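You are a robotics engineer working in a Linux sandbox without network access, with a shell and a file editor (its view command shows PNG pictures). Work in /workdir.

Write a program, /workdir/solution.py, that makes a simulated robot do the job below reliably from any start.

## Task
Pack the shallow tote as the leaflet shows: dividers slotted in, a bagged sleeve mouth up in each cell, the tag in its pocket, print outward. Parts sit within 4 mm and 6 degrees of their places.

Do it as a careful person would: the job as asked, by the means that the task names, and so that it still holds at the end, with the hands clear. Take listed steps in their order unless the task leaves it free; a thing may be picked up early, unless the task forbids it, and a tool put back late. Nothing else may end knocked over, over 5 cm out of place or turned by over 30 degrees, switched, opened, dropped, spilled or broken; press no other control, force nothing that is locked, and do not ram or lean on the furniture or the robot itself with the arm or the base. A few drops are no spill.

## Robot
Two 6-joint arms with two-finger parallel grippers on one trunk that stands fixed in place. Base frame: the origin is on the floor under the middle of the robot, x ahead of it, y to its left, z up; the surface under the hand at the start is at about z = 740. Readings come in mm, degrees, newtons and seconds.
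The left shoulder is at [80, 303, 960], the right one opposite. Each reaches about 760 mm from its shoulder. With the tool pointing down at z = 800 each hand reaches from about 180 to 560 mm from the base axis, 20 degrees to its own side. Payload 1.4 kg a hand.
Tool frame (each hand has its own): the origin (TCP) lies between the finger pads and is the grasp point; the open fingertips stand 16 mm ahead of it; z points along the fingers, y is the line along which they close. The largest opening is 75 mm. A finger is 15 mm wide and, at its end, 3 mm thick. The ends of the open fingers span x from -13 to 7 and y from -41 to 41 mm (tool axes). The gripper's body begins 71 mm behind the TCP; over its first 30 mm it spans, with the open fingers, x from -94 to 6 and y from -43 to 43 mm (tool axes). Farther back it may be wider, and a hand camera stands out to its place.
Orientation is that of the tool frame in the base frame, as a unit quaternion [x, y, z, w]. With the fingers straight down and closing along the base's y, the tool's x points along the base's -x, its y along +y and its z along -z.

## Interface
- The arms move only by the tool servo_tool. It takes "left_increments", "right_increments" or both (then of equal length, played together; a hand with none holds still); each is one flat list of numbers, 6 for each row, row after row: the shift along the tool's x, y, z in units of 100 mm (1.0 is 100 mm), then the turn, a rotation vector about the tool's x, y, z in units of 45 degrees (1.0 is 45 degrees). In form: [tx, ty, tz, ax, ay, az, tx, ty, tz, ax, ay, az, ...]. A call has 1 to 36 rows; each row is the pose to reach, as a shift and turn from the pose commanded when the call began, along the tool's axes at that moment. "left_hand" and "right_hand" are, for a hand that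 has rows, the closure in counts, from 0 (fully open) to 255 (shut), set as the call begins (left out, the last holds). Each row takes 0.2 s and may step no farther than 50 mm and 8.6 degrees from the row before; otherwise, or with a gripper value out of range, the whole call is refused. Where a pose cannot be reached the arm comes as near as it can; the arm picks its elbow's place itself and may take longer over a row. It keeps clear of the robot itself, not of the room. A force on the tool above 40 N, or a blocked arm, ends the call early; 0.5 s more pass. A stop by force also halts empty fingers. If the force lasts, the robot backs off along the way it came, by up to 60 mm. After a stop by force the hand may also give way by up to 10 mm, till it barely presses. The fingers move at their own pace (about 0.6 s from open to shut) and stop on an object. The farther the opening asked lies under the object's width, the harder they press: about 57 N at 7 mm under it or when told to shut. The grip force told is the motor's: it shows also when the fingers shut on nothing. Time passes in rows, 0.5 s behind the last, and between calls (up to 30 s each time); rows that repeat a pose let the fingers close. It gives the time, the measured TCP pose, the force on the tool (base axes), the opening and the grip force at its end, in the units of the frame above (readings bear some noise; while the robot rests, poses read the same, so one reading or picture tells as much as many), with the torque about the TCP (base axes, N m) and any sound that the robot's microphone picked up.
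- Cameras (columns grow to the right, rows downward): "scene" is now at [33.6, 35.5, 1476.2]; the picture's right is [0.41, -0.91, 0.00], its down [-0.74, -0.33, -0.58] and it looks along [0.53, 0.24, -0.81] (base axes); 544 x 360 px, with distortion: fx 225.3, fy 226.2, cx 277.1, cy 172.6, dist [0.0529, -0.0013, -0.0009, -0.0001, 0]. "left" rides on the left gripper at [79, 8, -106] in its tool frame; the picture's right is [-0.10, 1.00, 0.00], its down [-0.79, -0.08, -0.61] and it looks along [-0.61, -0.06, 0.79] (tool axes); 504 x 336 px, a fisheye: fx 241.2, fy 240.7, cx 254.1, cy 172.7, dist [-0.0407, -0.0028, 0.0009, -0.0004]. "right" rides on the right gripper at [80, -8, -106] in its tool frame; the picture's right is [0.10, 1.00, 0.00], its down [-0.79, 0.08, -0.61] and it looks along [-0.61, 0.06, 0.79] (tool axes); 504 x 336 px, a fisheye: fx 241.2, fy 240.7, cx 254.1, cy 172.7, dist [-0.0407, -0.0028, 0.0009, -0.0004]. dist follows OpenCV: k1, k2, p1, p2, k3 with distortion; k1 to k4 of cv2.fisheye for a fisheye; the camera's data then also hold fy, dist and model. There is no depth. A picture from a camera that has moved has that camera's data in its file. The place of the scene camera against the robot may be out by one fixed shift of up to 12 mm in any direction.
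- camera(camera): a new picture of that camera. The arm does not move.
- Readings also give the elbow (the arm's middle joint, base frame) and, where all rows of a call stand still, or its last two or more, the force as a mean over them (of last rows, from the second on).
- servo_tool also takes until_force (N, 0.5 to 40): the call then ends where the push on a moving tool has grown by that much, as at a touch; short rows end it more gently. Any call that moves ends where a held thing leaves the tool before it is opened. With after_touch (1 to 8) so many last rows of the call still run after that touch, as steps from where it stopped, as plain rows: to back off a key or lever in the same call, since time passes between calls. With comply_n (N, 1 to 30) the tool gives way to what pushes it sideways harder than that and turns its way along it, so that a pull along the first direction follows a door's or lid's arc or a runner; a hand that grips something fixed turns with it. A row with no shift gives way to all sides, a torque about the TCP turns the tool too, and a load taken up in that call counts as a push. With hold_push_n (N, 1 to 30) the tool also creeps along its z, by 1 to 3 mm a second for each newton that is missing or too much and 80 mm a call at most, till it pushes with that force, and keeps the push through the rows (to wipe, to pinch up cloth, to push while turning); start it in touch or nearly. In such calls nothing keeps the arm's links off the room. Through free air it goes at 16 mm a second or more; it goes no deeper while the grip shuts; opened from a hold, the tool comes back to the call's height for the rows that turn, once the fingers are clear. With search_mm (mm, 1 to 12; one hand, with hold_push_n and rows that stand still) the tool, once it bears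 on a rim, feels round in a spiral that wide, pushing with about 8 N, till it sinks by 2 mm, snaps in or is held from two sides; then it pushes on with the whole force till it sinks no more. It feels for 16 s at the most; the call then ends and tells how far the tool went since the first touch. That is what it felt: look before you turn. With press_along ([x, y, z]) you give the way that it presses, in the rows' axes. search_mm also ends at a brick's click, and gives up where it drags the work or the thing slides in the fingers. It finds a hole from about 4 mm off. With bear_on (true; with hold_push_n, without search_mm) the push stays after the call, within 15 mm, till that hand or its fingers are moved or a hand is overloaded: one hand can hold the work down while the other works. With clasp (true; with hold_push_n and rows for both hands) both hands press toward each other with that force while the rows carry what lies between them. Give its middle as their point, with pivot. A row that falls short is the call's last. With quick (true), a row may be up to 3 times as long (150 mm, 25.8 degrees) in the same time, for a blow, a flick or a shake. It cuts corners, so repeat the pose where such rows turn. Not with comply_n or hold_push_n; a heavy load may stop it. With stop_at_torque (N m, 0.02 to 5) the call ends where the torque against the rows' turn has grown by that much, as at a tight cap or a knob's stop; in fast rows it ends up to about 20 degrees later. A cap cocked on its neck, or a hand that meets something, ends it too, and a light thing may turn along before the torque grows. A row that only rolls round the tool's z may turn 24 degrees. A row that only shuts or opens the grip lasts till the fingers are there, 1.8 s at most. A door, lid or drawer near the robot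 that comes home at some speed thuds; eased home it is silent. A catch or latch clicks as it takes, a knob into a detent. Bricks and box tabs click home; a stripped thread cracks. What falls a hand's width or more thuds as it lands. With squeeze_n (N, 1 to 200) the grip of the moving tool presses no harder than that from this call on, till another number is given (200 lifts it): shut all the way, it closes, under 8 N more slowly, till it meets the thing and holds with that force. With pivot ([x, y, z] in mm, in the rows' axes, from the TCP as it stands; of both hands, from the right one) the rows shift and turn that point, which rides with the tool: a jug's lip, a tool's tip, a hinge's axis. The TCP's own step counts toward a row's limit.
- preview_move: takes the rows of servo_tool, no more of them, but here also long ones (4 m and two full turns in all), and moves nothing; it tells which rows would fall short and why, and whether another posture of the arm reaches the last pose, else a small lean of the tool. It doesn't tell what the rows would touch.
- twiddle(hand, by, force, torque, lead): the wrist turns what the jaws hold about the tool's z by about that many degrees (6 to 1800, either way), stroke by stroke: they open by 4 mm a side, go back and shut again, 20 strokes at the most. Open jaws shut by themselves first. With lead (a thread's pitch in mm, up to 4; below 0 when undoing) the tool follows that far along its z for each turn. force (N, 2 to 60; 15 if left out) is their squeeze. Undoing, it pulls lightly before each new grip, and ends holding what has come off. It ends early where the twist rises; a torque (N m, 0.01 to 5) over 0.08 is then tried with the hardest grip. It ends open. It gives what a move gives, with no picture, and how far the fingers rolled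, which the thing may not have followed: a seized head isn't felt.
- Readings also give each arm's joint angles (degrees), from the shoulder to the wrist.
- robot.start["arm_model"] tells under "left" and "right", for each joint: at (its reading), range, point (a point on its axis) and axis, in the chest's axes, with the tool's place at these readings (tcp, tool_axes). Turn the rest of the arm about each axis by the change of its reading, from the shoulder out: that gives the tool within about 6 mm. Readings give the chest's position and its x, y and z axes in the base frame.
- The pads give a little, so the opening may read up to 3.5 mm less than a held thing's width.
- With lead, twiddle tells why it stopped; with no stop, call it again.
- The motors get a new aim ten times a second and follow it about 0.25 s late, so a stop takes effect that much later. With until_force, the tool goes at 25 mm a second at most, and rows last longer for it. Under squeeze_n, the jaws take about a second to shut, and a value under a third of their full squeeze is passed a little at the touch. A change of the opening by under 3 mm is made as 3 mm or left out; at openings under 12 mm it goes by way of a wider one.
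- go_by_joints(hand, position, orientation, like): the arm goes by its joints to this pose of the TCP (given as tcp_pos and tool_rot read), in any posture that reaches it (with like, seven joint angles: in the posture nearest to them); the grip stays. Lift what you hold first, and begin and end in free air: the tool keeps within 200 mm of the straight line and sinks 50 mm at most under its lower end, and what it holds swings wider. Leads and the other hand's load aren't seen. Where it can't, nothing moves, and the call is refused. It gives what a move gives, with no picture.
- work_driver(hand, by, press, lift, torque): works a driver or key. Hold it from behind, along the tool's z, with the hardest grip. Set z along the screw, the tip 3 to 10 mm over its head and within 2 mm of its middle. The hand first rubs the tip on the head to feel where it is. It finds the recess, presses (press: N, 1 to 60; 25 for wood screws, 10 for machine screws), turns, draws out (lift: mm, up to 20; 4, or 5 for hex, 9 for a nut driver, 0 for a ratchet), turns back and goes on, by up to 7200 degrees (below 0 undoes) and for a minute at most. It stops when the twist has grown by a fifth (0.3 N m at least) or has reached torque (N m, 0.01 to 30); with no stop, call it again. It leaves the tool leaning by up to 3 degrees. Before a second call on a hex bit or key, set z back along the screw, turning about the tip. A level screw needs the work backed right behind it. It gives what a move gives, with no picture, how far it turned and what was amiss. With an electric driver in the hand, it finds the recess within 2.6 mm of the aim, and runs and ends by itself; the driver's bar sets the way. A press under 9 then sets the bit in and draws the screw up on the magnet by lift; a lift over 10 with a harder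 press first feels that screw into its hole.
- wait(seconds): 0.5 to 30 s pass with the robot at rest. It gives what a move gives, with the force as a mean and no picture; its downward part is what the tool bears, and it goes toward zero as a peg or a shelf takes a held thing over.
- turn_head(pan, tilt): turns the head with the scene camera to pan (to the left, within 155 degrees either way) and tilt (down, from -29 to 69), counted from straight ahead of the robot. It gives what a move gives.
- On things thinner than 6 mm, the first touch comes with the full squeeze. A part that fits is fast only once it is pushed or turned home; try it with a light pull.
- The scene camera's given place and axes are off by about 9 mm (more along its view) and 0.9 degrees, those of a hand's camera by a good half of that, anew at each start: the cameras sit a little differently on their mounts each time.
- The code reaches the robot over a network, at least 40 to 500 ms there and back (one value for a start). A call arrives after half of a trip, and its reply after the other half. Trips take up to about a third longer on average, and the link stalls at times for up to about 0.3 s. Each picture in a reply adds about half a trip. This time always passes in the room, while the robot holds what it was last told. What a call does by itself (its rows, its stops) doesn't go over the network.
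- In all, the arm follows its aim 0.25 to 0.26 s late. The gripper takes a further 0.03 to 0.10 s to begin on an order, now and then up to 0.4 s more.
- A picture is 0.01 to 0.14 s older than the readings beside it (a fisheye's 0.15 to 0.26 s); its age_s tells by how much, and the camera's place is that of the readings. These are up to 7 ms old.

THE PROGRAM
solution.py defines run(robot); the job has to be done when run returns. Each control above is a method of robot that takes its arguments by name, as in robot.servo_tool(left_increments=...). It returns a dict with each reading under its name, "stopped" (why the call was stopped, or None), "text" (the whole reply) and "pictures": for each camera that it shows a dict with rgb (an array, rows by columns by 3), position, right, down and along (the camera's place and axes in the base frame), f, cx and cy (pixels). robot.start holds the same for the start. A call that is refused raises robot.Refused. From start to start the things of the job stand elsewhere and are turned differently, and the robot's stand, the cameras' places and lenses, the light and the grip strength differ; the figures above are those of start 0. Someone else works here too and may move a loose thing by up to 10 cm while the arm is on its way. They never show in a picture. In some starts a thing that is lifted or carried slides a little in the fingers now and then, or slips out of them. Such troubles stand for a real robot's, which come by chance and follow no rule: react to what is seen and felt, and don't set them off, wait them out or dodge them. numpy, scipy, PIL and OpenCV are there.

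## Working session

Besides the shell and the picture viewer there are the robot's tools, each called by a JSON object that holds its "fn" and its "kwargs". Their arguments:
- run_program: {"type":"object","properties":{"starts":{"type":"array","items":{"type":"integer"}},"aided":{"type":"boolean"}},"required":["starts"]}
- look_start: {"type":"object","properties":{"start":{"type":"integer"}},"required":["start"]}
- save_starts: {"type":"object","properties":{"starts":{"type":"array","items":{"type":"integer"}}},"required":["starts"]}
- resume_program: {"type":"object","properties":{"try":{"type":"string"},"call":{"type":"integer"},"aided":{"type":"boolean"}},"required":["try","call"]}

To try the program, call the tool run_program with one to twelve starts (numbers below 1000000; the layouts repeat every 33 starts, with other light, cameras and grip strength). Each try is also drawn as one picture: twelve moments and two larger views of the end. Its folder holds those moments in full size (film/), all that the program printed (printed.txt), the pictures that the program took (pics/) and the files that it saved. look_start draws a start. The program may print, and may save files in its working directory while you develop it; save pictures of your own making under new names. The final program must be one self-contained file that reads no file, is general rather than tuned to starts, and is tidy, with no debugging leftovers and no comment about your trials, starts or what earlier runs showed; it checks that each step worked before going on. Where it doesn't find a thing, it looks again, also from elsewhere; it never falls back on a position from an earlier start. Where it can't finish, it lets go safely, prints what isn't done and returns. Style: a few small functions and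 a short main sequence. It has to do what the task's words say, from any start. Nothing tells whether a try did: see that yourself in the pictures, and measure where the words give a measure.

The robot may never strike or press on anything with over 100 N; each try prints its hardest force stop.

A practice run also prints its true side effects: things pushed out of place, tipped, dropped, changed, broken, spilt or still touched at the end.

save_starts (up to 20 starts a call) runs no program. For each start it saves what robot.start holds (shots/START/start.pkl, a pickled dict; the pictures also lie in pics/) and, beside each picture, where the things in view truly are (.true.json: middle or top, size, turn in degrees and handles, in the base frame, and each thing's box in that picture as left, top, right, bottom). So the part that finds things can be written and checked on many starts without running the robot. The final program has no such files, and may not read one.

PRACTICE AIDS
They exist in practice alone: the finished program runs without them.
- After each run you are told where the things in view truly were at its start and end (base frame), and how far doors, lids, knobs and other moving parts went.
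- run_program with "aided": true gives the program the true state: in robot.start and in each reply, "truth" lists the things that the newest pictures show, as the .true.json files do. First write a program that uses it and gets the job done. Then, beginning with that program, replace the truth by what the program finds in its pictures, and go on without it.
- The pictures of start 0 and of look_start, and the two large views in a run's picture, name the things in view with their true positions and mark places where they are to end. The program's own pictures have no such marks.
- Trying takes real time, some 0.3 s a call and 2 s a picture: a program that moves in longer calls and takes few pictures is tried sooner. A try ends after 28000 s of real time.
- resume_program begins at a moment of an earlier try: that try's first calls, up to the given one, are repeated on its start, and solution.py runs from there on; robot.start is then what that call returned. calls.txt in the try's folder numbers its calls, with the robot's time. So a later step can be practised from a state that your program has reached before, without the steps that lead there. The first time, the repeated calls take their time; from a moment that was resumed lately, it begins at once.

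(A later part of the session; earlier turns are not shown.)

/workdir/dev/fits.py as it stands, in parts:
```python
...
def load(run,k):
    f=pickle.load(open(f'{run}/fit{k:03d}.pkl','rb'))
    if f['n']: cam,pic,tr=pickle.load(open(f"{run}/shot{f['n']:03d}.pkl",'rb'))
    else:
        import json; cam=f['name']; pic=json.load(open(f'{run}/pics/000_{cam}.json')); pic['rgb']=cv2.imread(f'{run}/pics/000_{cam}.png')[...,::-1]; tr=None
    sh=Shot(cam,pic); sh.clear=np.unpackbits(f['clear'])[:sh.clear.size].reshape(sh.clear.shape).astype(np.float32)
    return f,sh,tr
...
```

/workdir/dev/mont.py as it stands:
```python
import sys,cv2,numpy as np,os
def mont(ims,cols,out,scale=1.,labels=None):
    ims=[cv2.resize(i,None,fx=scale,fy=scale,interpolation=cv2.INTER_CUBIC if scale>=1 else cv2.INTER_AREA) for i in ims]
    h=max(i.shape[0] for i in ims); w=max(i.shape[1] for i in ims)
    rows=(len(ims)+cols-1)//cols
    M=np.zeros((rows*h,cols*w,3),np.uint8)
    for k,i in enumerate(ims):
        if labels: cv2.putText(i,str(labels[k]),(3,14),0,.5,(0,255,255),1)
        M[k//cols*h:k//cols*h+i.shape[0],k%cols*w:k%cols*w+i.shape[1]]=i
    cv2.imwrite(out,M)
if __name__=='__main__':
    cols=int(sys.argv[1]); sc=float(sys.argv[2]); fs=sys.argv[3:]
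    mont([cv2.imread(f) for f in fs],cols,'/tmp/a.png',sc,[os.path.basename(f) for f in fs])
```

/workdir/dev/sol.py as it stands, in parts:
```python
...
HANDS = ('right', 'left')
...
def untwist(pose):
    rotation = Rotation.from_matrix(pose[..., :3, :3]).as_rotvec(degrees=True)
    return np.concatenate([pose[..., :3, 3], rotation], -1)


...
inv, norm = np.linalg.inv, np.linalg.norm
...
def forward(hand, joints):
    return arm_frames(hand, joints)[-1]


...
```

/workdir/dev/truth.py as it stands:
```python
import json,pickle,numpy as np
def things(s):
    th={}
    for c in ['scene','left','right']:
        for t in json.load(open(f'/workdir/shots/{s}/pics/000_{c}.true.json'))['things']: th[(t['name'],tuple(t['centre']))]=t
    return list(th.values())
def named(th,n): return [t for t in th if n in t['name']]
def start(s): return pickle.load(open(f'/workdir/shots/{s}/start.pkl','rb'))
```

```bash
cd /workdir; sed -n 326,345p runs/010_start0/log.txt | cut -c1-420; echo; sed -n 374,398p runs/010_start14/log.txt | cut -c1-420; grep -h "part ok" runs/0{09,10}*/log.txt | awk '{for(i=1;i<=NF;i++) if($i ~ /^m[0-9]/) print substr($i,2)}' | sort -n | tail -8 | tr '\n' ' '; grep -h "\(tote\|stand\) ok" runs/0{09,10}*/log.txt | awk '{for(i=1;i<=NF;i++) if($i ~ /^m[0-9]/) print substr($i,2)}' | sort -n | tail -8 | tr '\n' ' '; grep -h FAIL runs/0{09,10}*/log.txt | cut -c1-120; cat dev/simplan.py
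```

```text
[249 t374] f129 l part ok 85 0.80 [-7.6 -0.7 -2.5 0.2 0.2 0] m1.6 at [404.2 349.5 768.5] err [-7 3 -1] tilt 0/0
[250 t376] mv l 6 [404 349 793] miss [0.4 0.9 -1.2] [0.2 0.1 -0.1] room 114 w 69.6 
[251 t376] f130 l part ok 86 0.83 [-1.3 -0.2 -1.4 0.1 -0.1 0] m1.4 at [403.7 349.2 767.8] err [-7 2 -2] tilt 0/0
[252 t378] mv l 3 [404 349 770] miss [0.6 -0.4 -1.4] [-0.1 -0.2 0.1] room 111 w 69.6 
[253 t379] grip left (0.0,) 47.1
[253 t379] == set_in_cell step 7
[254 t382] REPLY servo_tool stopped in row 11 (left hand): the held thing left the tool; the commanded pose is now the measured one | clock: 382.4 left_tcp_pos: [379.3, 144.7, 880.0] left_tool_rot: [0.264, 0.935, -0.056, 0.229] left_ft_force: [0.0, 0.5, -0.2] left_wrist_torque: [0.0, 0.03, -0.01] left_gripper_width: 0.0 left_finger_force: 42.5 left_joint angles: [25.7, 7.8, 0.0, 121.3, 23.6, 88.2, -5.3] left_elbow: [
[254 t382] mv l 12 [351 111 842] miss [22 38.4 33.1] [-4.5 0 -8.8] room 116 w 0.0 
[254 t382] !! set_in_cell the left arm stopped: stopped in row 11 (left hand): the held thing left the tool; the commanded pose is now the measured one
[254 t382] == recover step 7
[255 t383] grip left (24.0,) 24.0
[256 t385] mv r 3 [135 -580 990] miss [0.9 -0.1 -1.2] [0 0 0.1] room 48 w 24.0 
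[257 t390] mv l 20 [135 580 990] miss [-0.3 -2.1 -3.3] [0 0.3 0.2] room 48 w 24.0 
[259 t391] f131 s tote ok 171 0.97 [0.6 0.2 0.1 0 0 -0.1] m0.2 [464.4 107.5 155.2]
[259 t391] f132 s stand ok 208 0.85 [-0.2 0.2 0.3 0 0 0] m0.3 [503.4 -180.3 7.8]
[259 t391] == take_sleeve step 7
[260 t392] grip right (70.0,) 70.2
[261 t399] mv r 31 [280 42 832] miss [-0.7 2.4 1] [0 0 0] room 49 w 70.2 
[262 t399] f133 r part FAIL 10 0.06 [-7.4 14.9 0.3 0 0 0] m2.1 at [280 42 770] err [-70 -58 -4] tilt 0/0
[262 t399] !! take_sleeve a sleeve is not where it was

[291 t469] mv l 6 [553 389 793] miss [1.8 0 3] [0.1 -0.6 0.2] room 88 w 70.1 
[292 t469] f141 l part ok 84 0.78 [-0.4 -1 0.2 0.2 -0.4 -0.1] m1.3 at [552.8 388.3 769.4] err [13 -9 -1] tilt 0/1
[293 t471] mv l 4 [553 388 771] miss [2.5 0.7 0.8] [0 0 0.2] room 92 w 70.1 
[294 t472] mv l 1 [553 388 771] miss [1.2 -0.1 -0.1] [0 -0.3 -0.2] room 94 w 70.1 
[295 t474] grip left (0.0,) 47.0
[295 t474] == set_in_cell step 10
[296 t476] REPLY servo_tool stopped in row 4 (left hand): the held thing left the tool; the commanded pose is now the measured one | clock: 475.6 left_tcp_pos: [545.1, 378.3, 870.9] left_tool_rot: [-0.127, 0.973, 0.023, 0.193] left_ft_force: [-0.9, 0.0, 1.1] left_wrist_torque: [0.03, 0.03, 0.01] left_gripper_width: 0.0 left_finger_force: 45.2 left_joint angles: [-9.0, 40.9, 0.0, 74.1, 42.6, 91.9, 5.4] left_elbow: [25
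[296 t476] mv l 14 [512 63 844] miss [44.7 306.8 30.8] [-3.8 -0.5 -8.7] room 52 w 0.0 
[296 t476] !! set_in_cell the left arm stopped: stopped in row 4 (left hand): the held thing left the tool; the commanded pose is now the measured one
[296 t476] == recover step 10
[297 t477] grip left (24.0,) 24.0
[298 t478] mv r 3 [135 -580 990] miss [-0.1 -0.1 -1.9] [0.1 0.1 0] room 48 w 31.7 
[299 t483] mv l 21 [135 580 990] miss [1.8 2.5 0.3] [-0.1 -0.5 0.1] room 48 w 24.0 
[301 t484] f142 s tote ok 176 0.97 [0.6 3.1 0.2 0 0 0] m0.4 [463.7 93 20.5]
[301 t484] f143 s stand ok 218 0.90 [-0.2 0.3 0.5 -0.1 0 0] m0.6 [509.2 -358.3 19.8]
[301 t484] == take_sleeve step 10
[302 t486] grip left (70.0,) 70.1
[303 t491] mv l 21 [554 374 832] miss [-2.5 -1.8 0.5] [0.3 0.3 0.1] room 49 w 70.1 
[304 t491] f144 l part ok 75 0.63 [-2.5 1.4 -0.7 0.2 -0.3 0] m0.9 at [551.3 374.5 769.5] err [13 -8 0] tilt 0/0
[305 t493] mv l 5 [551 375 794] miss [-0.7 -1.4 0.5] [0.1 0.1 0] room 87 w 70.1 
[306 t493] f145 l part ok 76 0.70 [0.4 0 0.2 0.1 -0.2 0] m0.5 at [551.4 374.5 769.5] err [13 -8 0] tilt 0/0
[307 t494] mv l 3 [551 375 772] miss [1.3 -0.4 0] [0.1 0.2 0] room 96 w 70.1 
[308 t496] grip left (0.0,) 47.0
[308 t496] == set_in_cell step 10
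[309 t500] mv l 14 [513 63 843] miss [-5.4 -0.1 -7.4] [-0.4 1.2 0.6] room 51 w 47.0 
2.3 2.4 2.4 2.4 2.4 2.5 3.1 3.6 3.0 3.1 3.2 3.8 3.8 3.9 4.0 6.9 [84 t154] f68 right part FAIL 9 0.82 off [0 0.1 0.3 0 0.1 0] m0.4 seat [0.8 0.7 -0.8 0.1 -0.3 -0.2]
[85 t154] f70 left part FAIL 82 0.04 off [1.1 0.1 -0.3 0.1 -0.7 0] m1.0 seat [0.7 0.7 -0.8 0.1 -0.3 -0.2]
[88 t159] f72 left part FAIL 118 0.31 off [2.1 -1.3 0.3 1.5 0.1 0.2] m1.9 seat [-0.1 0.3 -2.9 0.2 -0.3 -0.2]
[111 t193] f92 left part FAIL 92 0.04 off [0.1 -0.1 1.6 0.1 0.2 0] m1.1 seat [0.7 -0.2 0.2 0.1 -0.3 -0.2]
[114 t197] f94 left part FAIL 112 0.38 off [-1.1 -2.5 0.6 1 0.4 -0.1] m1.7 seat [-0.1 -0.3 -0.9 0.3 -0.2 -0.3]
[21 t45] f8 l tote FAIL 25 0.00 [7.5 0.6 -3.2 0.2 -0.8 0.2] m2.6 [536.6 143.8 530.4]
[49 t95] f16 r tote FAIL 46 0.47 [-0.3 0 0.2 0 0.1 0] m1.3 [477.8 72.3 174.9]
[49 t95] f21 s part FAIL 0 0.00 [0 0 0 0 0 0] m0.0 seat [-2 0.1 83.8 0.6 -0.7 0.9] err [-1 -1 0] tilt 0/1
[59 t104] f30 s part FAIL 0 0.00 [0 0 0 0 0 0] m0.0 seat [2.6 0.2 -1.3 -0.3 0 -0.1] err [2 0 -1] tilt 0/0
[81 t131] f47 r part FAIL 0 0.00 [0 0 0 0 0 0] m0.0 seat [-2.2 -0.3 1.4 -0.1 0.2 0.2] err [-3 0 0] tilt 1/0
[117 t186] f67 r part FAIL 0 0.00 [0 0 0 0 0 0] m0.0 seat [1.7 -1.9 -0.2 0.4 -0.4 0.1] err [1 -1 0] tilt 0/1
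[132 t213] f70 r tote FAIL 59 0.32 [0.4 -0.3 0.4 0 0 0] m2.4 [462.3 109.9 154.4]
[132 t213] f75 s part FAIL 0 0.00 [0 0 0 0 0 0] m0.0 seat [0.5 2.6 75.3 0.1 0.2 -0.2] err [-2 0 -1] tilt 1/0
[140 t222] f83 s part FAIL 0 0.00 [0 0 0 0 0 0] m0.0 seat [1.6 -0.7 -0.9 0.4 0.4 -0.2] err [0 0 -1] tilt 0/1
[140 t222] f84 r part FAIL 0 0.00 [0 0 0 0 0 0] m0.0 seat [1.6 -0.7 -0.9 0.4 0.4 -0.2] err [0 0 -1] tilt 0/1
[242 t363] f126 l part FAIL 12 0.11 [5.7 6 0.5 0 -0.1 0] m1.0 at [286 728 770] err [-49 268 0] tilt 0/0
[262 t399] f133 r part FAIL 10 0.06 [-7.4 14.9 0.3 0 0 0] m2.1 at [280 42 770] err [-70 -58 -4] tilt 0/0
[269 t413] f136 l part FAIL 13 0.11 [6.9 4.3 0.6 0 -0.1 0] m1.0 at [286 728 770] err [-49 268 0] tilt 0/0
[45 t98] f29 s part FAIL 0 0.00 [0 0 0 0 0 0] m0.0 seat [1.3 -0.2 71.5 -0.1 2 0.5] err [0 -1 0] tilt 3/2
[53 t106] f37 s part FAIL 0 0.00 [0 0 0 0 0 0] m0.0 seat [-3.5 -0.2 1.2 -0.2 -0.2 -0.1] err [-4 0 1] tilt 0/0
[53 t106] f38 r part FAIL 0 0.00 [0 0 0 0 0 0] m0.0 seat [-3.5 -0.2 1.2 -0.2 -0.2 -0.1] err [-4 0 1] tilt 0/0
[67 t125] f45 s part FAIL 0 0.00 [0 0 0 0 0 0] m0.0 seat [-1.6 0.7 74.9 0.6 0.4 0.5] err [-2 -1 2] tilt 1/1
[75 t134] f53 s part FAIL 0 0.00 [0 0 0 0 0 0] m0.0 seat [-0.7 -0.9 2.6 0 -0.4 -0.2] err [-3 -1 3] tilt 0/0
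[75 t134] f54 r part FAIL 0 0.00 [0 0 0 0 0 0] m0.0 seat [-0.7 -0.9 2.6 0 -0.4 -0.2] err [-3 -1 3] tilt 0/0
[90 t165] f61 s part FAIL 0 0.00 [0 0 0 0 0 0] m0.0 seat [-1.7 1 76 0 -0.5 0.3] err [1 0 -1] tilt 1/0
[100 t175] f70 s part FAIL 0 0.00 [0 0 0 0 0 0] m0.0 seat [-2.7 0.8 -0.1 -0.1 0 0] err [-3 0 0] tilt 1/0
[100 t175] f71 r part FAIL 0 0.00 [0 0 0 0 0 0] m0.0 seat [-2.7 0.8 -0.1 -0.1 0 0] err [-3 0 0] tilt 1/0
[128 t228] f76 l part FAIL 3 0.00 [-4.6 2.3 -0.3 0 0.1 0] m0.6 at [366 -50 770] err [10 52 0] tilt 0/0
[364 t578] f166 r tote FAIL 0 0.00 [0 0 0 0 0 0] m0.0 [464.3 92.1 20.4]
[364 t578] f168 s tote FAIL 19 0.00 [-0.1 -2 0 0 0 0.5] m2.3 [472.8 102 20.8]
[364 t578] f169 l tote FAIL 57 0.00 [0.8 -2.3 1.4 -0.2 -0.2 -0.1] m1.1 [472.8 102 20.8]
[364 t578] f171 s part FAIL 0 0.00 [0 0 0 0 0 0] m0.0 seat [-13.7 -5.8 74.3 -0.4 -0.7 -0.9] err [-12 -6 0] tilt 1/1
[364 t578] f172 r part FAIL 12 0.47 [0.2 0 0.4 -0.1 0 0] m0.4 seat [-13.7 -5.8 74.3 -0.4 -0.7 -0.9] err [-12 -6 0] tilt 
[375 t588] f177 s tote FAIL 33 0.00 [-0.3 -3.2 -0.1 0 0 0.4] m3.2 [471.2 101.2 20.9]
[375 t588] f178 l tote FAIL 58 0.00 [0.7 -4.6 2.4 -0.4 -0.3 -0.2] m2.8 [471.2 101.2 20.9]
[375 t588] f180 s part FAIL 0 0.00 [0 0 0 0 0 0] m0.0 seat [8.1 -3.5 38.4 -0.5 -3 -0.5] err [-11 -5 0] tilt 3/3
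[375 t588] f181 r part FAIL 13 0.52 [-0.1 0 0.3 -0.1 0.1 -0.1] m0.3 seat [8.1 -3.5 38.4 -0.5 -3 -0.5] err [-11 -5 0] til
[379 t590] f183 s tote FAIL 44 0.00 [-0.4 -3.4 -0.2 0 0 0.2] m3.3 [471.2 100.8 20.9]
[379 t590] f184 l tote FAIL 58 0.00 [0.7 -3.8 2.2 -0.4 -0.3 -0.2] m2.6 [471.2 100.8 20.9]
[379 t590] f186 s part FAIL 0 0.00 [0 0 0 0 0 0] m0.0 seat [-0.8 1.8 71.5 0.2 0.2 0.4] err [-10 -6 -1] tilt 0/0
[379 t590] f187 r part FAIL 12 0.47 [0.2 0.2 0.7 0 0.1 -0.1] m0.6 seat [-0.8 1.8 71.5 0.2 0.2 0.4] err [-10 -6 -1] tilt 
[386 t598] f190 s tote FAIL 43 0.00 [-0.5 -3.5 -0.3 0 0 0.2] m3.3 [470.7 100.5 20.9]
[386 t598] f191 l tote FAIL 58 0.00 [0.6 -3.4 2.1 -0.3 -0.3 -0.2] m2.4 [470.7 100.5 20.9]
[386 t598] f193 s part FAIL 0 0.00 [0 0 0 0 0 0] m0.0 seat [7.9 -2.7 38.5 -0.3 -2.8 -0.5] err [-10 -4 0] tilt 3/3
[386 t598] f194 r part FAIL 13 0.54 [-0.2 0 0.1 -0.1 0.1 -0.1] m0.4 seat [7.9 -2.7 38.5 -0.3 -2.8 -0.5] err [-10 -4 0] t
[390 t601] f196 s tote FAIL 54 0.00 [-0.6 -3.6 -0.2 0 0 0.1] m3.4 [470.4 100.2 20.9]
[390 t601] f197 l tote FAIL 58 0.00 [0.6 -3.2 2.1 -0.3 -0.3 -0.2] m2.4 [470.4 100.2 20.9]
[390 t601] f199 s part FAIL 0 0.00 [0 0 0 0 0 0] m0.0 seat [0 0.8 71.5 0 0.1 0.1] err [-9 -4 0] tilt 0/0
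[390 t601] f200 r part FAIL 7 0.29 [0.1 0.2 0.5 0 0.1 -0.1] m0.6 seat [0 0.8 71.5 0 0.1 0.1] err [-9 -4 0] tilt 0/0
[399 t610] f204 s tote FAIL 51 0.00 [-0.8 -3.7 -0.3 0 0 0.1] m3.2 [469.9 99.7 20.9]
[399 t610] f207 s part FAIL 0 0.00 [0 0 0 0 0 0] m0.0 seat [15.6 -1.2 35.4 0.2 -3 -0.2] err [-2 -2 -3] tilt 3/3
[399 t610] f208 r part FAIL 9 0.39 [-0.1 0.1 0.2 0 0.1 -0.2] m0.5 seat [15.6 -1.2 35.4 0.2 -3 -0.2] err [-2 -2 -3] tilt 
[403 t613] f213 s part FAIL 0 0.00 [0 0 0 0 0 0] m0.0 seat [1.8 2.9 74.8 0.1 -0.2 0.3] err [-2 -1 -2] tilt 0/0
[403 t613] f214 r part FAIL 2 0.08 [0 -0.1 -0.1 -0.1 0 0] m0.3 seat [1.8 2.9 74.8 0.1 -0.2 0.3] err [-2 -1 -2] tilt 0/0
[410 t621] f220 s part FAIL 0 0.00 [0 0 0 0 0 0] m0.0 seat [0.5 0.6 -2.1 0 -0.1 0.1] err [-2 1 -4] tilt 0/0
[410 t621] f221 r part FAIL 14 0.56 [0.1 0.3 0.4 0.1 0.1 0] m0.7 seat [0.5 0.6 -2.1 0 -0.1 0.1] err [-2 1 -4] tilt 0/0
[28 t58] f14 s part FAIL 0 0.00 [0 0 0 0 0 0] m0.0 seat [-3 1.9 77.6 0.3 -0.3 0.6] err [1 -7 -1] tilt 0/0
[40 t68] f24 s part FAIL 0 0.00 [0 0 0 0 0 0] m0.0 seat [-1.1 0.3 -1.1 -0.6 0.1 -0.1] err [-1 -7 -1] tilt 0/1
[66 t98] f43 r part FAIL 0 0.00 [0 0 0 0 0 0] m0.0 seat [1 -0.5 0.8 0.4 -0.1 0.1] err [-8 0 0] tilt 0/0
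[108 t161] f62 s part FAIL 0 0.00 [0 0 0 0 0 0] m0.0 seat [-2.6 -1.7 -0.1 0.4 0.1 0] err [-11 -2 0] tilt 0/0
[108 t161] f63 r part FAIL 0 0.00 [0 0 0 0 0 0] m0.0 seat [-2.6 -1.7 -0.1 0.4 0.1 0] err [-11 -2 0] tilt 0/0
[123 t189] f66 r tote FAIL 2 0.00 [-0.1 0 0.2 0 0 0] m0.8 [504.6 93.4 128.4]
[123 t189] f71 s part FAIL 0 0.00 [0 0 0 0 0 0] m0.0 seat [-2.5 1.7 70.2 0.1 -0.5 0.3] err [-9 -1 -2] tilt 0/1
[131 t197] f79 s part FAIL 0 0.00 [0 0 0 0 0 0] m0.0 seat [-1.8 -1.2 -1.4 0.1 -0.4 -0.1] err [-11 -1 -3] tilt 0/0
[131 t197] f80 r part FAIL 0 0.00 [0 0 0 0 0 0] m0.0 seat [-1.8 -1.2 -1.4 0.1 -0.4 -0.1] err [-11 -1 -3] tilt 0/0
[266 t388] f137 l part FAIL 33 0.28 [-1.7 1.9 -1.5 -0.1 0.3 0.1] m1.7 at [702.3 250.1 769.9] err [0 4 0] tilt 0/0
[48 t94] f29 l part FAIL 104 0.23 [0.7 0.4 0.6 0.2 -0.5 0] m0.8 seat [1.5 -3.6 75.8 -0.2 0.1 0.3] err [-9 0 0] tilt 0/0
[48 t94] f30 s part FAIL 11 0.85 [0.4 -0.1 0.4 0 0.1 0.1] m0.3 seat [1.5 -3.6 75.8 -0.2 0.1 0.3] err [-9 0 0] tilt 0/0
[48 t94] f32 l part FAIL 104 0.23 [0.6 0.6 0 0.3 -0.6 0.1] m0.8 seat [1.6 -3.6 76.6 -0.4 0.1 0.1] err [-9 0 1] tilt 0/0
[48 t94] f33 s part FAIL 12 0.92 [-0.2 -0.1 1.1 0 0.3 0.1] m0.2 seat [1.6 -3.6 76.6 -0.4 0.1 0.1] err [-9 0 1] tilt 0/0
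[56 t104] f41 s part FAIL 0 0.00 [0 0 0 0 0 0] m0.0 seat [-3.5 0.2 1.3 -0.4 -0.4 -0.1] err [-11 0 1] tilt 0/1
[70 t124] f49 s part FAIL 9 0.82 [0 -0.1 0.1 0 0 0] m0.2 seat [1.1 -0.5 76.6 0.1 -0.1 0.3] err [-10 0 1] tilt 0/0
[78 t134] f57 s part FAIL 0 0.00 [0 0 0 0 0 0] m0.0 seat [-3.6 -0.5 2.2 -0.1 -0.2 -0.2] err [-13 -1 2] tilt 0/0
[93 t167] f64 l part FAIL 101 0.15 [-0.1 0.3 -1.1 0.3 -0.5 0] m1.0 seat [-1.9 2 76.9 0 -0.2 0.4] err [-8 0 0] tilt 0/0
[93 t167] f65 s part FAIL 10 0.83 [0.3 -0.1 0.3 0 0 0] m0.2 seat [-1.9 2 76.9 0 -0.2 0.4] err [-8 0 0] tilt 0/0
[93 t167] f67 l part FAIL 100 0.12 [-0.6 0.3 -2 0.5 -0.6 0] m1.0 seat [-1.5 2 77.8 -0.2 0 0.3] err [-7 0 1] tilt 0/0
[93 t167] f68 s part FAIL 11 0.92 [-0.6 -0.1 0.8 0 0.4 0.1] m0.3 seat [-1.5 2 77.8 -0.2 0 0.3] err [-7 0 1] tilt 0/0
[97 t172] f71 r tote FAIL 105 0.46 [0.3 0.5 -0.2 0 0 0] m0.8 [420.3 -119 86.8]
[103 t179] f78 s part FAIL 0 0.00 [0 0 0 0 0 0] m0.0 seat [2.7 -0.9 -0.9 -0.2 -0.6 -0.2] err [-4 0 -2] tilt 1/1
"""Offline walk through the planner. usage: simplan.py first last [perturb seed]"""
import sys,time; sys.path.insert(0,'/workdir/dev')
import sol; from sol import *
import truth; from data import L
np.set_printoptions(precision=0,suppress=True,linewidth=200)
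import pickle; BACKS=pickle.load(open("/workdir/dev/backs.pkl","rb"))
class R: pass
def make(s,rng=None):
    r=R(); r.start=truth.start(s); b=Bench(r); l=L[s]
    b.belief.reset('tote',l['tote'],[1,1,1]); b.belief.reset('stand',l['stand'],[1,1,1]); b.loose=[np.array(p,float) for p in l['sleeves']]
    c=apply(b.tote,outline(TOTE_HALF))[:,0]; near=min(c.min(),apply(b.belief.pose('stand'),outline(STAND_HALF))[:,0].min(),min(p[0] for p in b.loose)-24)
    b.front=max([f for f in (140,185,232,280,330) if f<near+4]); b.back=max(c.max(),BACKS[s]-25)
    if rng is not None:
        for _ in range(200):
            t=np.array(l['tote'])+rng.uniform(-1,1,3)*[70,70,12]; T=on_table(t)
            if standing_room(b,T)>-12 and gap_to(T,TOTE_HALF,np.array(b.loose)).min()>30: b.belief.reset('tote',t,[1,1,1]); break
    return b
def park(b,spot,totes):
    for pick in table_picks(b,spot):
        place=parking_place(b,pick.hand,pick.grasp,spot,totes)
        if place:
            b.loose=[p for p in b.loose if p is not spot]+[place.spot]; return f'P{pick.hand[0]}{np.degrees(np.arccos(-pick.grasp[0,0])):.0f}'
    raise Trouble('no parking')
def walk(b,rng):
    out=[]
    while b.done<13:
        for k in range(12):
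            if in_reach(b,b.done,b.tote[None],ENOUGH_ROOM)[0]: break
            d=plan_drag(b); hit=sleeves_in_the_way(b,d.totes)
            if hit.any(): out.append(park(b,b.loose[hit.argmax()],d.totes))
            else:
                e=d.totes[-1]; t=np.r_[e[:2,3],angle_of(*e[:2,0])]; old=b.belief['tote']; b.belief.reset('tote',t+rng.normal(size=3)*[3,3,1.5],[1,1,1])
                out.append(f'D{d.hand[0]}{len(d.totes)}({t[0]-old[0]:.0f},{t[1]-old[1]:.0f},{wrap(t[2]-old[2]):.0f})')
        else: raise Trouble('drag loop '+' '.join(out))
        if STEPS[b.done].part is SLEEVE:
            p=direct_pick(b)
            if not p:
                out.append('R'+park(b,b.loose[0],b.tote[None])); p=direct_pick(b)
                if not p: raise Trouble('no pick '+' '.join(out))
            b.loose=[q for q in b.loose if q is not p.spot]; out.append('s' if p.hand=='left' else 'S')
        else: out.append('f' if ranked_ways(b)[0].hand=='right' else 'F')
        b.done+=1
    return ' '.join(out)
if __name__=='__main__':
    for s in range(int(sys.argv[1]),int(sys.argv[2])):
        rng=np.random.default_rng(s+100*int((sys.argv[3:] or [0])[0])); t0=time.time(); b=make(s,rng if sys.argv[3:] else None)
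        try: o=walk(b,rng)
        except Trouble as t: o=f'FAIL at {b.done}: {t} tote {b.belief["tote"]} loose {np.array(b.loose).tolist()}'
        print(s,o,'%.0fs'%(time.time()-t0),flush=True)
```

```bash
cd /workdir; grep -n "^\[3[56][0-9] " runs/010_start14/log.txt | cut -c1-150 | tail -22; python dev/fits.py 010_start14 2 1.5 165 166 167 169; python - <<'E'
import pickle,glob
for f in sorted(glob.glob('runs/010_start14/shot3[5-9]*.pkl'))[::3]:
    c,p,tr=pickle.load(open(f,'rb')); print(f[-7:],c,[(t['centre'],t['yaw']) for t in tr if 'blue tote' in t['name']])
E
```

```text
452:[354 t555] f164 r stand ok 122 0.84 [0.5 -3.7 -1.5 -0.3 0.3 0.1] m3.2 [511.1 -359.2 20.1]
453:[355 t557] mv r 7 [417 -431 819] miss [1 0.4 -0.2] [0 0 -0.1] room 131 w 24.6 
454:[356 t558] grip right (0.0,) 1.6
455:[357 t560] mv r 5 [418 -431 858] miss [-0.7 0.8 -1.6] [-0.1 -0.2 0] room 131 w 1.6 c
456:[357 t560] == insert_flat step 12
457:[358 t567] mv l 31 [135 580 990] miss [-0.9 0.6 -6.8] [1.2 -0.2 -0.3] room 7 w 57.9 
458:[359 t572] mv r 18 [500 -3 894] miss [-0.7 -0.1 0.1] [0.5 -0.1 0.2] room 29 w 1.6 
459:[360 t572] f165 r tote ok 80 1.00 [-1.2 -0.1 -1.2 0 0.2 0] m0.8 [464.3 92.1 20.4]
460:[361 t578] mv l 23 [441 135 1017] miss [-0.9 -1.3 3.4] [-0.5 -0.5 0.3] room 52 w 57.9 
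461:[364 t578] f166 r tote FAIL 0 0.00 [0 0 0 0 0 0] m0.0 [464.3 92.1 20.4]
462:[364 t578] f167 r tote ok 83 1.00 [11.6 6.5 -0.1 0.1 0 0.4] m1.7 [472.8 102 20.8]
463:[364 t578] f168 s tote FAIL 19 0.00 [-0.1 -2 0 0 0 0.5] m2.3 [472.8 102 20.8]
464:[364 t578] f169 l tote FAIL 57 0.00 [0.8 -2.3 1.4 -0.2 -0.2 -0.1] m1.1 [472.8 102 20.8]
465:[364 t578] f170 l part ok 47 0.89 [-2.9 1.2 -5.4 0.3 -0.2 -0.1] m1.9 seat [-13.7 -5.8 74.3 -0.4 -0.7 -0.9] err [-12 -6 0] tilt 1/1
466:[364 t578] f171 s part FAIL 0 0.00 [0 0 0 0 0 0] m0.0 seat [-13.7 -5.8 74.3 -0.4 -0.7 -0.9] err [-12 -6 0] tilt 1/1
467:[364 t578] f172 r part FAIL 12 0.47 [0.2 0 0.4 -0.1 0 0] m0.4 seat [-13.7 -5.8 74.3 -0.4 -0.7 -0.9] err [-12 -6 0] tilt 1/1
468:[364 t578] == slide_into_pocket step 12
469:[365 t580] mv r 3 [513 1 877] miss [0.7 -3 -4.7] [0.2 0.3 0.2] room 25 w 1.6 
470:[366 t580] f173 r tote ok 79 1.00 [-1.9 -0.5 -2.1 0 0.3 0] m1.5 [472.3 101.6 20.8]
471:[367 t581] mv r 1 [512 1 878] miss [0.9 0.8 3.3] [-0.1 -0.1 0] room 25 w 1.6 
472:[368 t581] f174 r tote ok 79 1.00 [-1.8 1.6 -0.6 0.1 0.2 0.1] m1.9 [471.9 101.5 20.8]
473:[369 t582] mv r 1 [512 1 878] miss [0.3 -0.5 -1.4] [0.1 0.2 -0.1] room 25 w 1.6 
351.pkl left [([458.0, 98.0, 770.0], 21.0)]
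362.pkl right [([458.0, 98.0, 770.0], 21.0)]
366.pkl right [([458.0, 98.0, 770.0], 21.0)]
373.pkl right [([458.0, 98.0, 770.0], 21.0)]
377.pkl right [([458.0, 98.0, 770.0], 22.0)]
381.pkl right [([458.0, 98.0, 770.0], 22.0)]
386.pkl left [([458.0, 99.0, 770.0], 22.0)]
390.pkl left [([458.0, 99.0, 770.0], 22.0)]
397.pkl right [([458.0, 99.0, 770.0], 22.0)]
```

View /tmp/a.png

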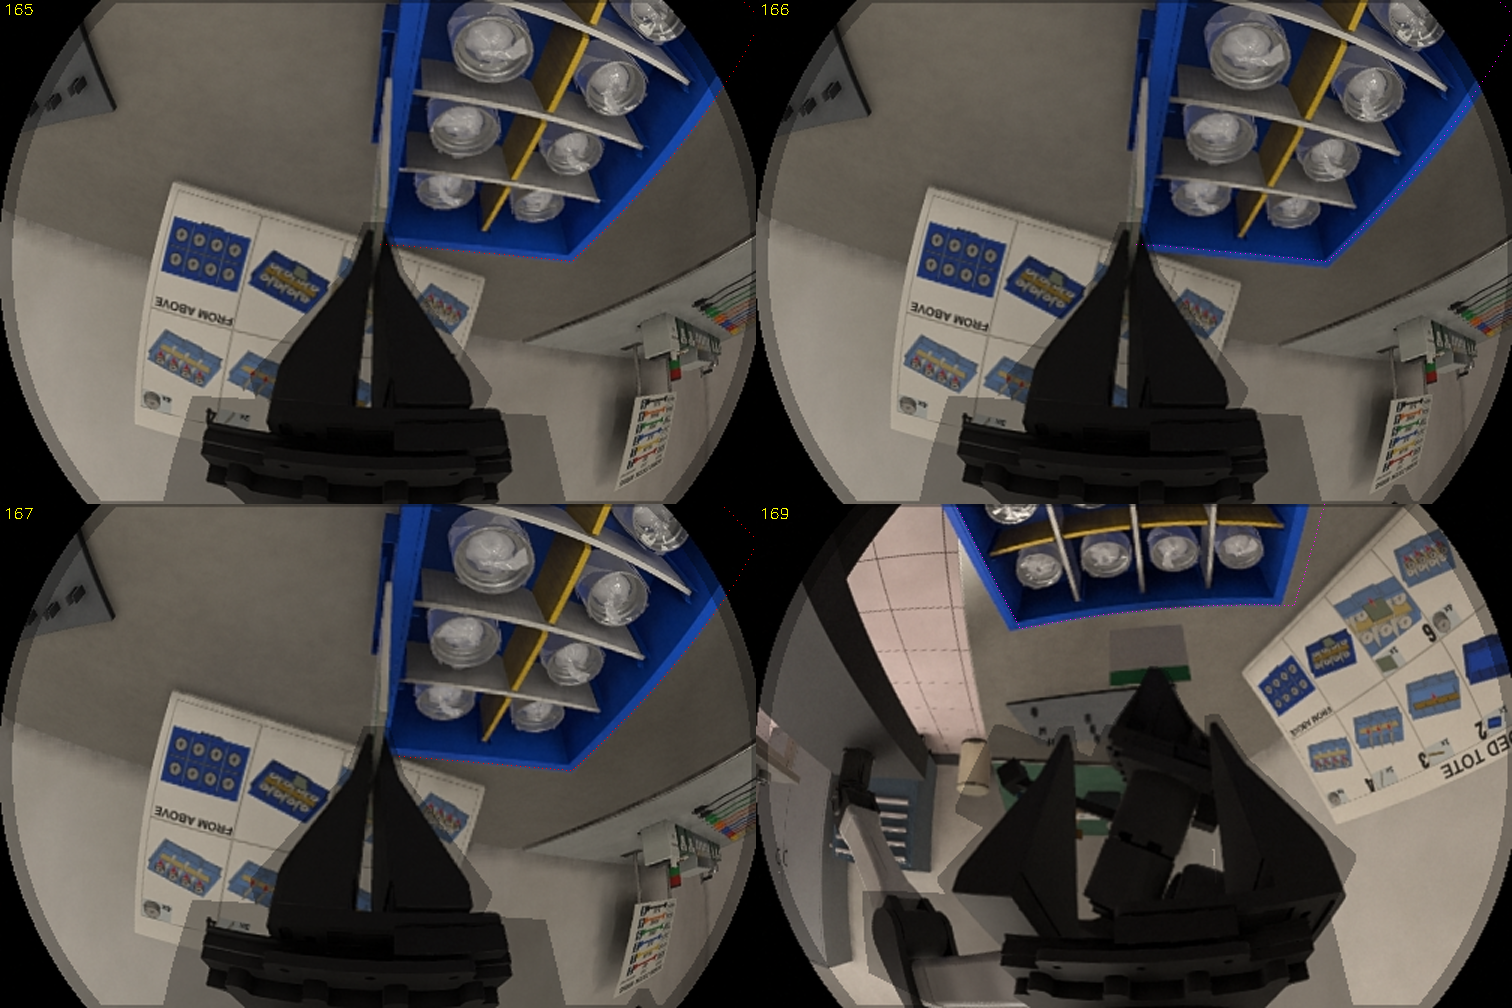

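```bash
cd /workdir; python - <<'E'
import sys,pickle,glob; sys.path.insert(0,'dev')
from fits import *
np.set_printoptions(precision=1,suppress=True)
for n in (360,362,366):
    c,p,tr=pickle.load(open(f'runs/010_start14/shot{n}.pkl','rb')); print(c,np.array(p['position']),np.array(p['along'])*100,p['age_s'])
# stale readings over all runs
for run in sorted(glob.glob('runs/010_start*')):
    out=[]
    for k in range(3,len(glob.glob(run+'/fit*.pkl'))+1):
        f,sh,_=load(run,k)
        if sh.camera=='scene': continue
        M=inv(forward(sh.camera,f['joints'][sh.camera]))@sh.told
        out.append((k,sh.camera,M))
    for h in HANDS:
        Ms=np.array([m for k,c,m in out if c==h]); ks=[k for k,c,m in out if c==h]
        d=untwist(inv(Ms[0])@Ms); d-=np.median(d,0)
        print(run,h,'p50/90',np.percentile(norm(d[:,:3],axis=1),[50,90]),[(k,e.round(1).tolist()) for k,e in zip(ks,d) if norm(e[:3])>1.5 or norm(e[3:])>.4][:8])
E
```

```text
right [386.7 -43.7 959.9] [ 79.8  36.4 -48. ] 0.214
right [386.6 -43.8 959.6] [ 79.8  36.4 -48.1] 0.207
right [401.8 -42.5 941.5] [ 78.7  37.3 -49.1] 0.194
runs/010_start0 right p50/90 [0.4 1. ] []
runs/010_start0 left p50/90 [0.5 0.9] []
runs/010_start14 right p50/90 [0.4 0.8] []
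runs/010_start14 left p50/90 [0.5 1.2] [(43, [-1.5, -0.1, -0.2, -0.1, 0.0, 0.0]), (44, [-1.5, -0.1, -0.2, -0.1, 0.0, 0.0]), (51, [-1.5, -0.1, -0.3, -0.1, 0.1, 0.0]), (52, [-1.5, -0.1, -0.3, -0.1, 0.1, 0.0]), (59, [-1.5, -0.2, 0.2, -0.1, -0.0, -0.0]), (60, [-1.5, -0.2, 0.2, -0.1, -0.0, -0.0]), (68, [-1.5, -0.2, 0.2, -0.1, -0.0, -0.0]), (69, [-1.5, -0.2, 0.2, -0.1, -0.0, -0.0])]
runs/010_start2 right p50/90 [0.3 1. ] [(66, [-0.1, -1.6, -0.2, 0.2, 0.0, -0.0]), (67, [-0.1, -1.6, -0.2, 0.2, 0.0, -0.0]), (72, [-0.1, -1.6, -0.2, 0.2, 0.0, -0.0])]
runs/010_start2 left p50/90 [0.5 1.1] [(101, [-1.6, -0.1, -0.6, 0.0, 0.0, 0.1]), (144, [-0.9, 0.2, 1.4, -0.0, -0.1, 0.1]), (145, [-0.9, 0.2, 1.4, -0.0, -0.1, 0.1])]
runs/010_start9 right p50/90 [0.4 0.8] []
runs/010_start9 left p50/90 [0.8 1.4] [(85, [-1.6, 0.0, -0.4, 0.0, -0.1, 0.1]), (97, [0.2, -1.5, -1.5, 0.0, -0.0, 0.1]), (98, [0.2, -1.5, -1.5, 0.0, -0.0, 0.1]), (110, [0.1, -0.8, -1.5, -0.0, 0.0, 0.1]), (111, [0.1, -0.8, -1.5, -0.0, 0.0, 0.1])]
```

```bash
cd /workdir; python dev/fits.py 010_start9 3 3.5:300 29 64 $(grep "l part" runs/010_start9/log.txt | sed -n 7p | sed 's/.* f\([0-9]*\) .*/\1/') 40 56 77; grep "l part" runs/010_start9/log.txt | head -12 | cut -c1-100
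```

```text
[24 t61] f12 l part ok 187 0.92 [-1.8 0.1 0.2 0.5 -0.7 0.3] m1.3 seat [-4 -0.9 77.3 0.2 -0.5 -0.7] e
[34 t72] f21 l part ok 138 0.94 [0.4 0 1.3 0.2 -0.3 0.1] m1.0 seat [1.2 0.4 1.4 0.5 -0.4 0.2] err [1
[48 t94] f29 l part FAIL 104 0.23 [0.7 0.4 0.6 0.2 -0.5 0] m0.8 seat [1.5 -3.6 75.8 -0.2 0.1 0.3] er
[48 t94] f32 l part FAIL 104 0.23 [0.6 0.6 0 0.3 -0.6 0.1] m0.8 seat [1.6 -3.6 76.6 -0.4 0.1 0.1] er
[56 t104] f40 l part ok 102 0.42 [-2.6 0.4 -0.1 0.1 -0.4 0] m1.5 seat [-3.5 0.2 1.3 -0.4 -0.4 -0.1] 
[70 t124] f48 l part ok 114 0.80 [-0.6 -0.7 1.3 0.2 -0.2 0] m0.8 seat [1.1 -0.5 76.6 0.1 -0.1 0.3] e
[78 t134] f56 l part ok 104 0.46 [-3.8 0 1.2 0.1 0.1 -0.1] m2.4 seat [-3.6 -0.5 2.2 -0.1 -0.2 -0.2] 
[93 t167] f64 l part FAIL 101 0.15 [-0.1 0.3 -1.1 0.3 -0.5 0] m1.0 seat [-1.9 2 76.9 0 -0.2 0.4] err
[93 t167] f67 l part FAIL 100 0.12 [-0.6 0.3 -2 0.5 -0.6 0] m1.0 seat [-1.5 2 77.8 -0.2 0 0.3] err [
[103 t179] f77 l part ok 99 0.50 [2.2 0.1 -3 0.1 -0.3 -0.1] m1.3 seat [2.7 -0.9 -0.9 -0.2 -0.6 -0.2]
[108 t189] f80 l part ok 83 0.76 [-2.5 -5 -0.9 0.3 0.1 0] m1.0 at [371.7 120.8 769.5] err [6 -2 0] t
[110 t192] f81 l part ok 76 0.76 [0.6 -1.8 -0.7 0.1 -0.1 -0.1] m1.7 at [371.2 119.9 769.1] err [5 -3
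```

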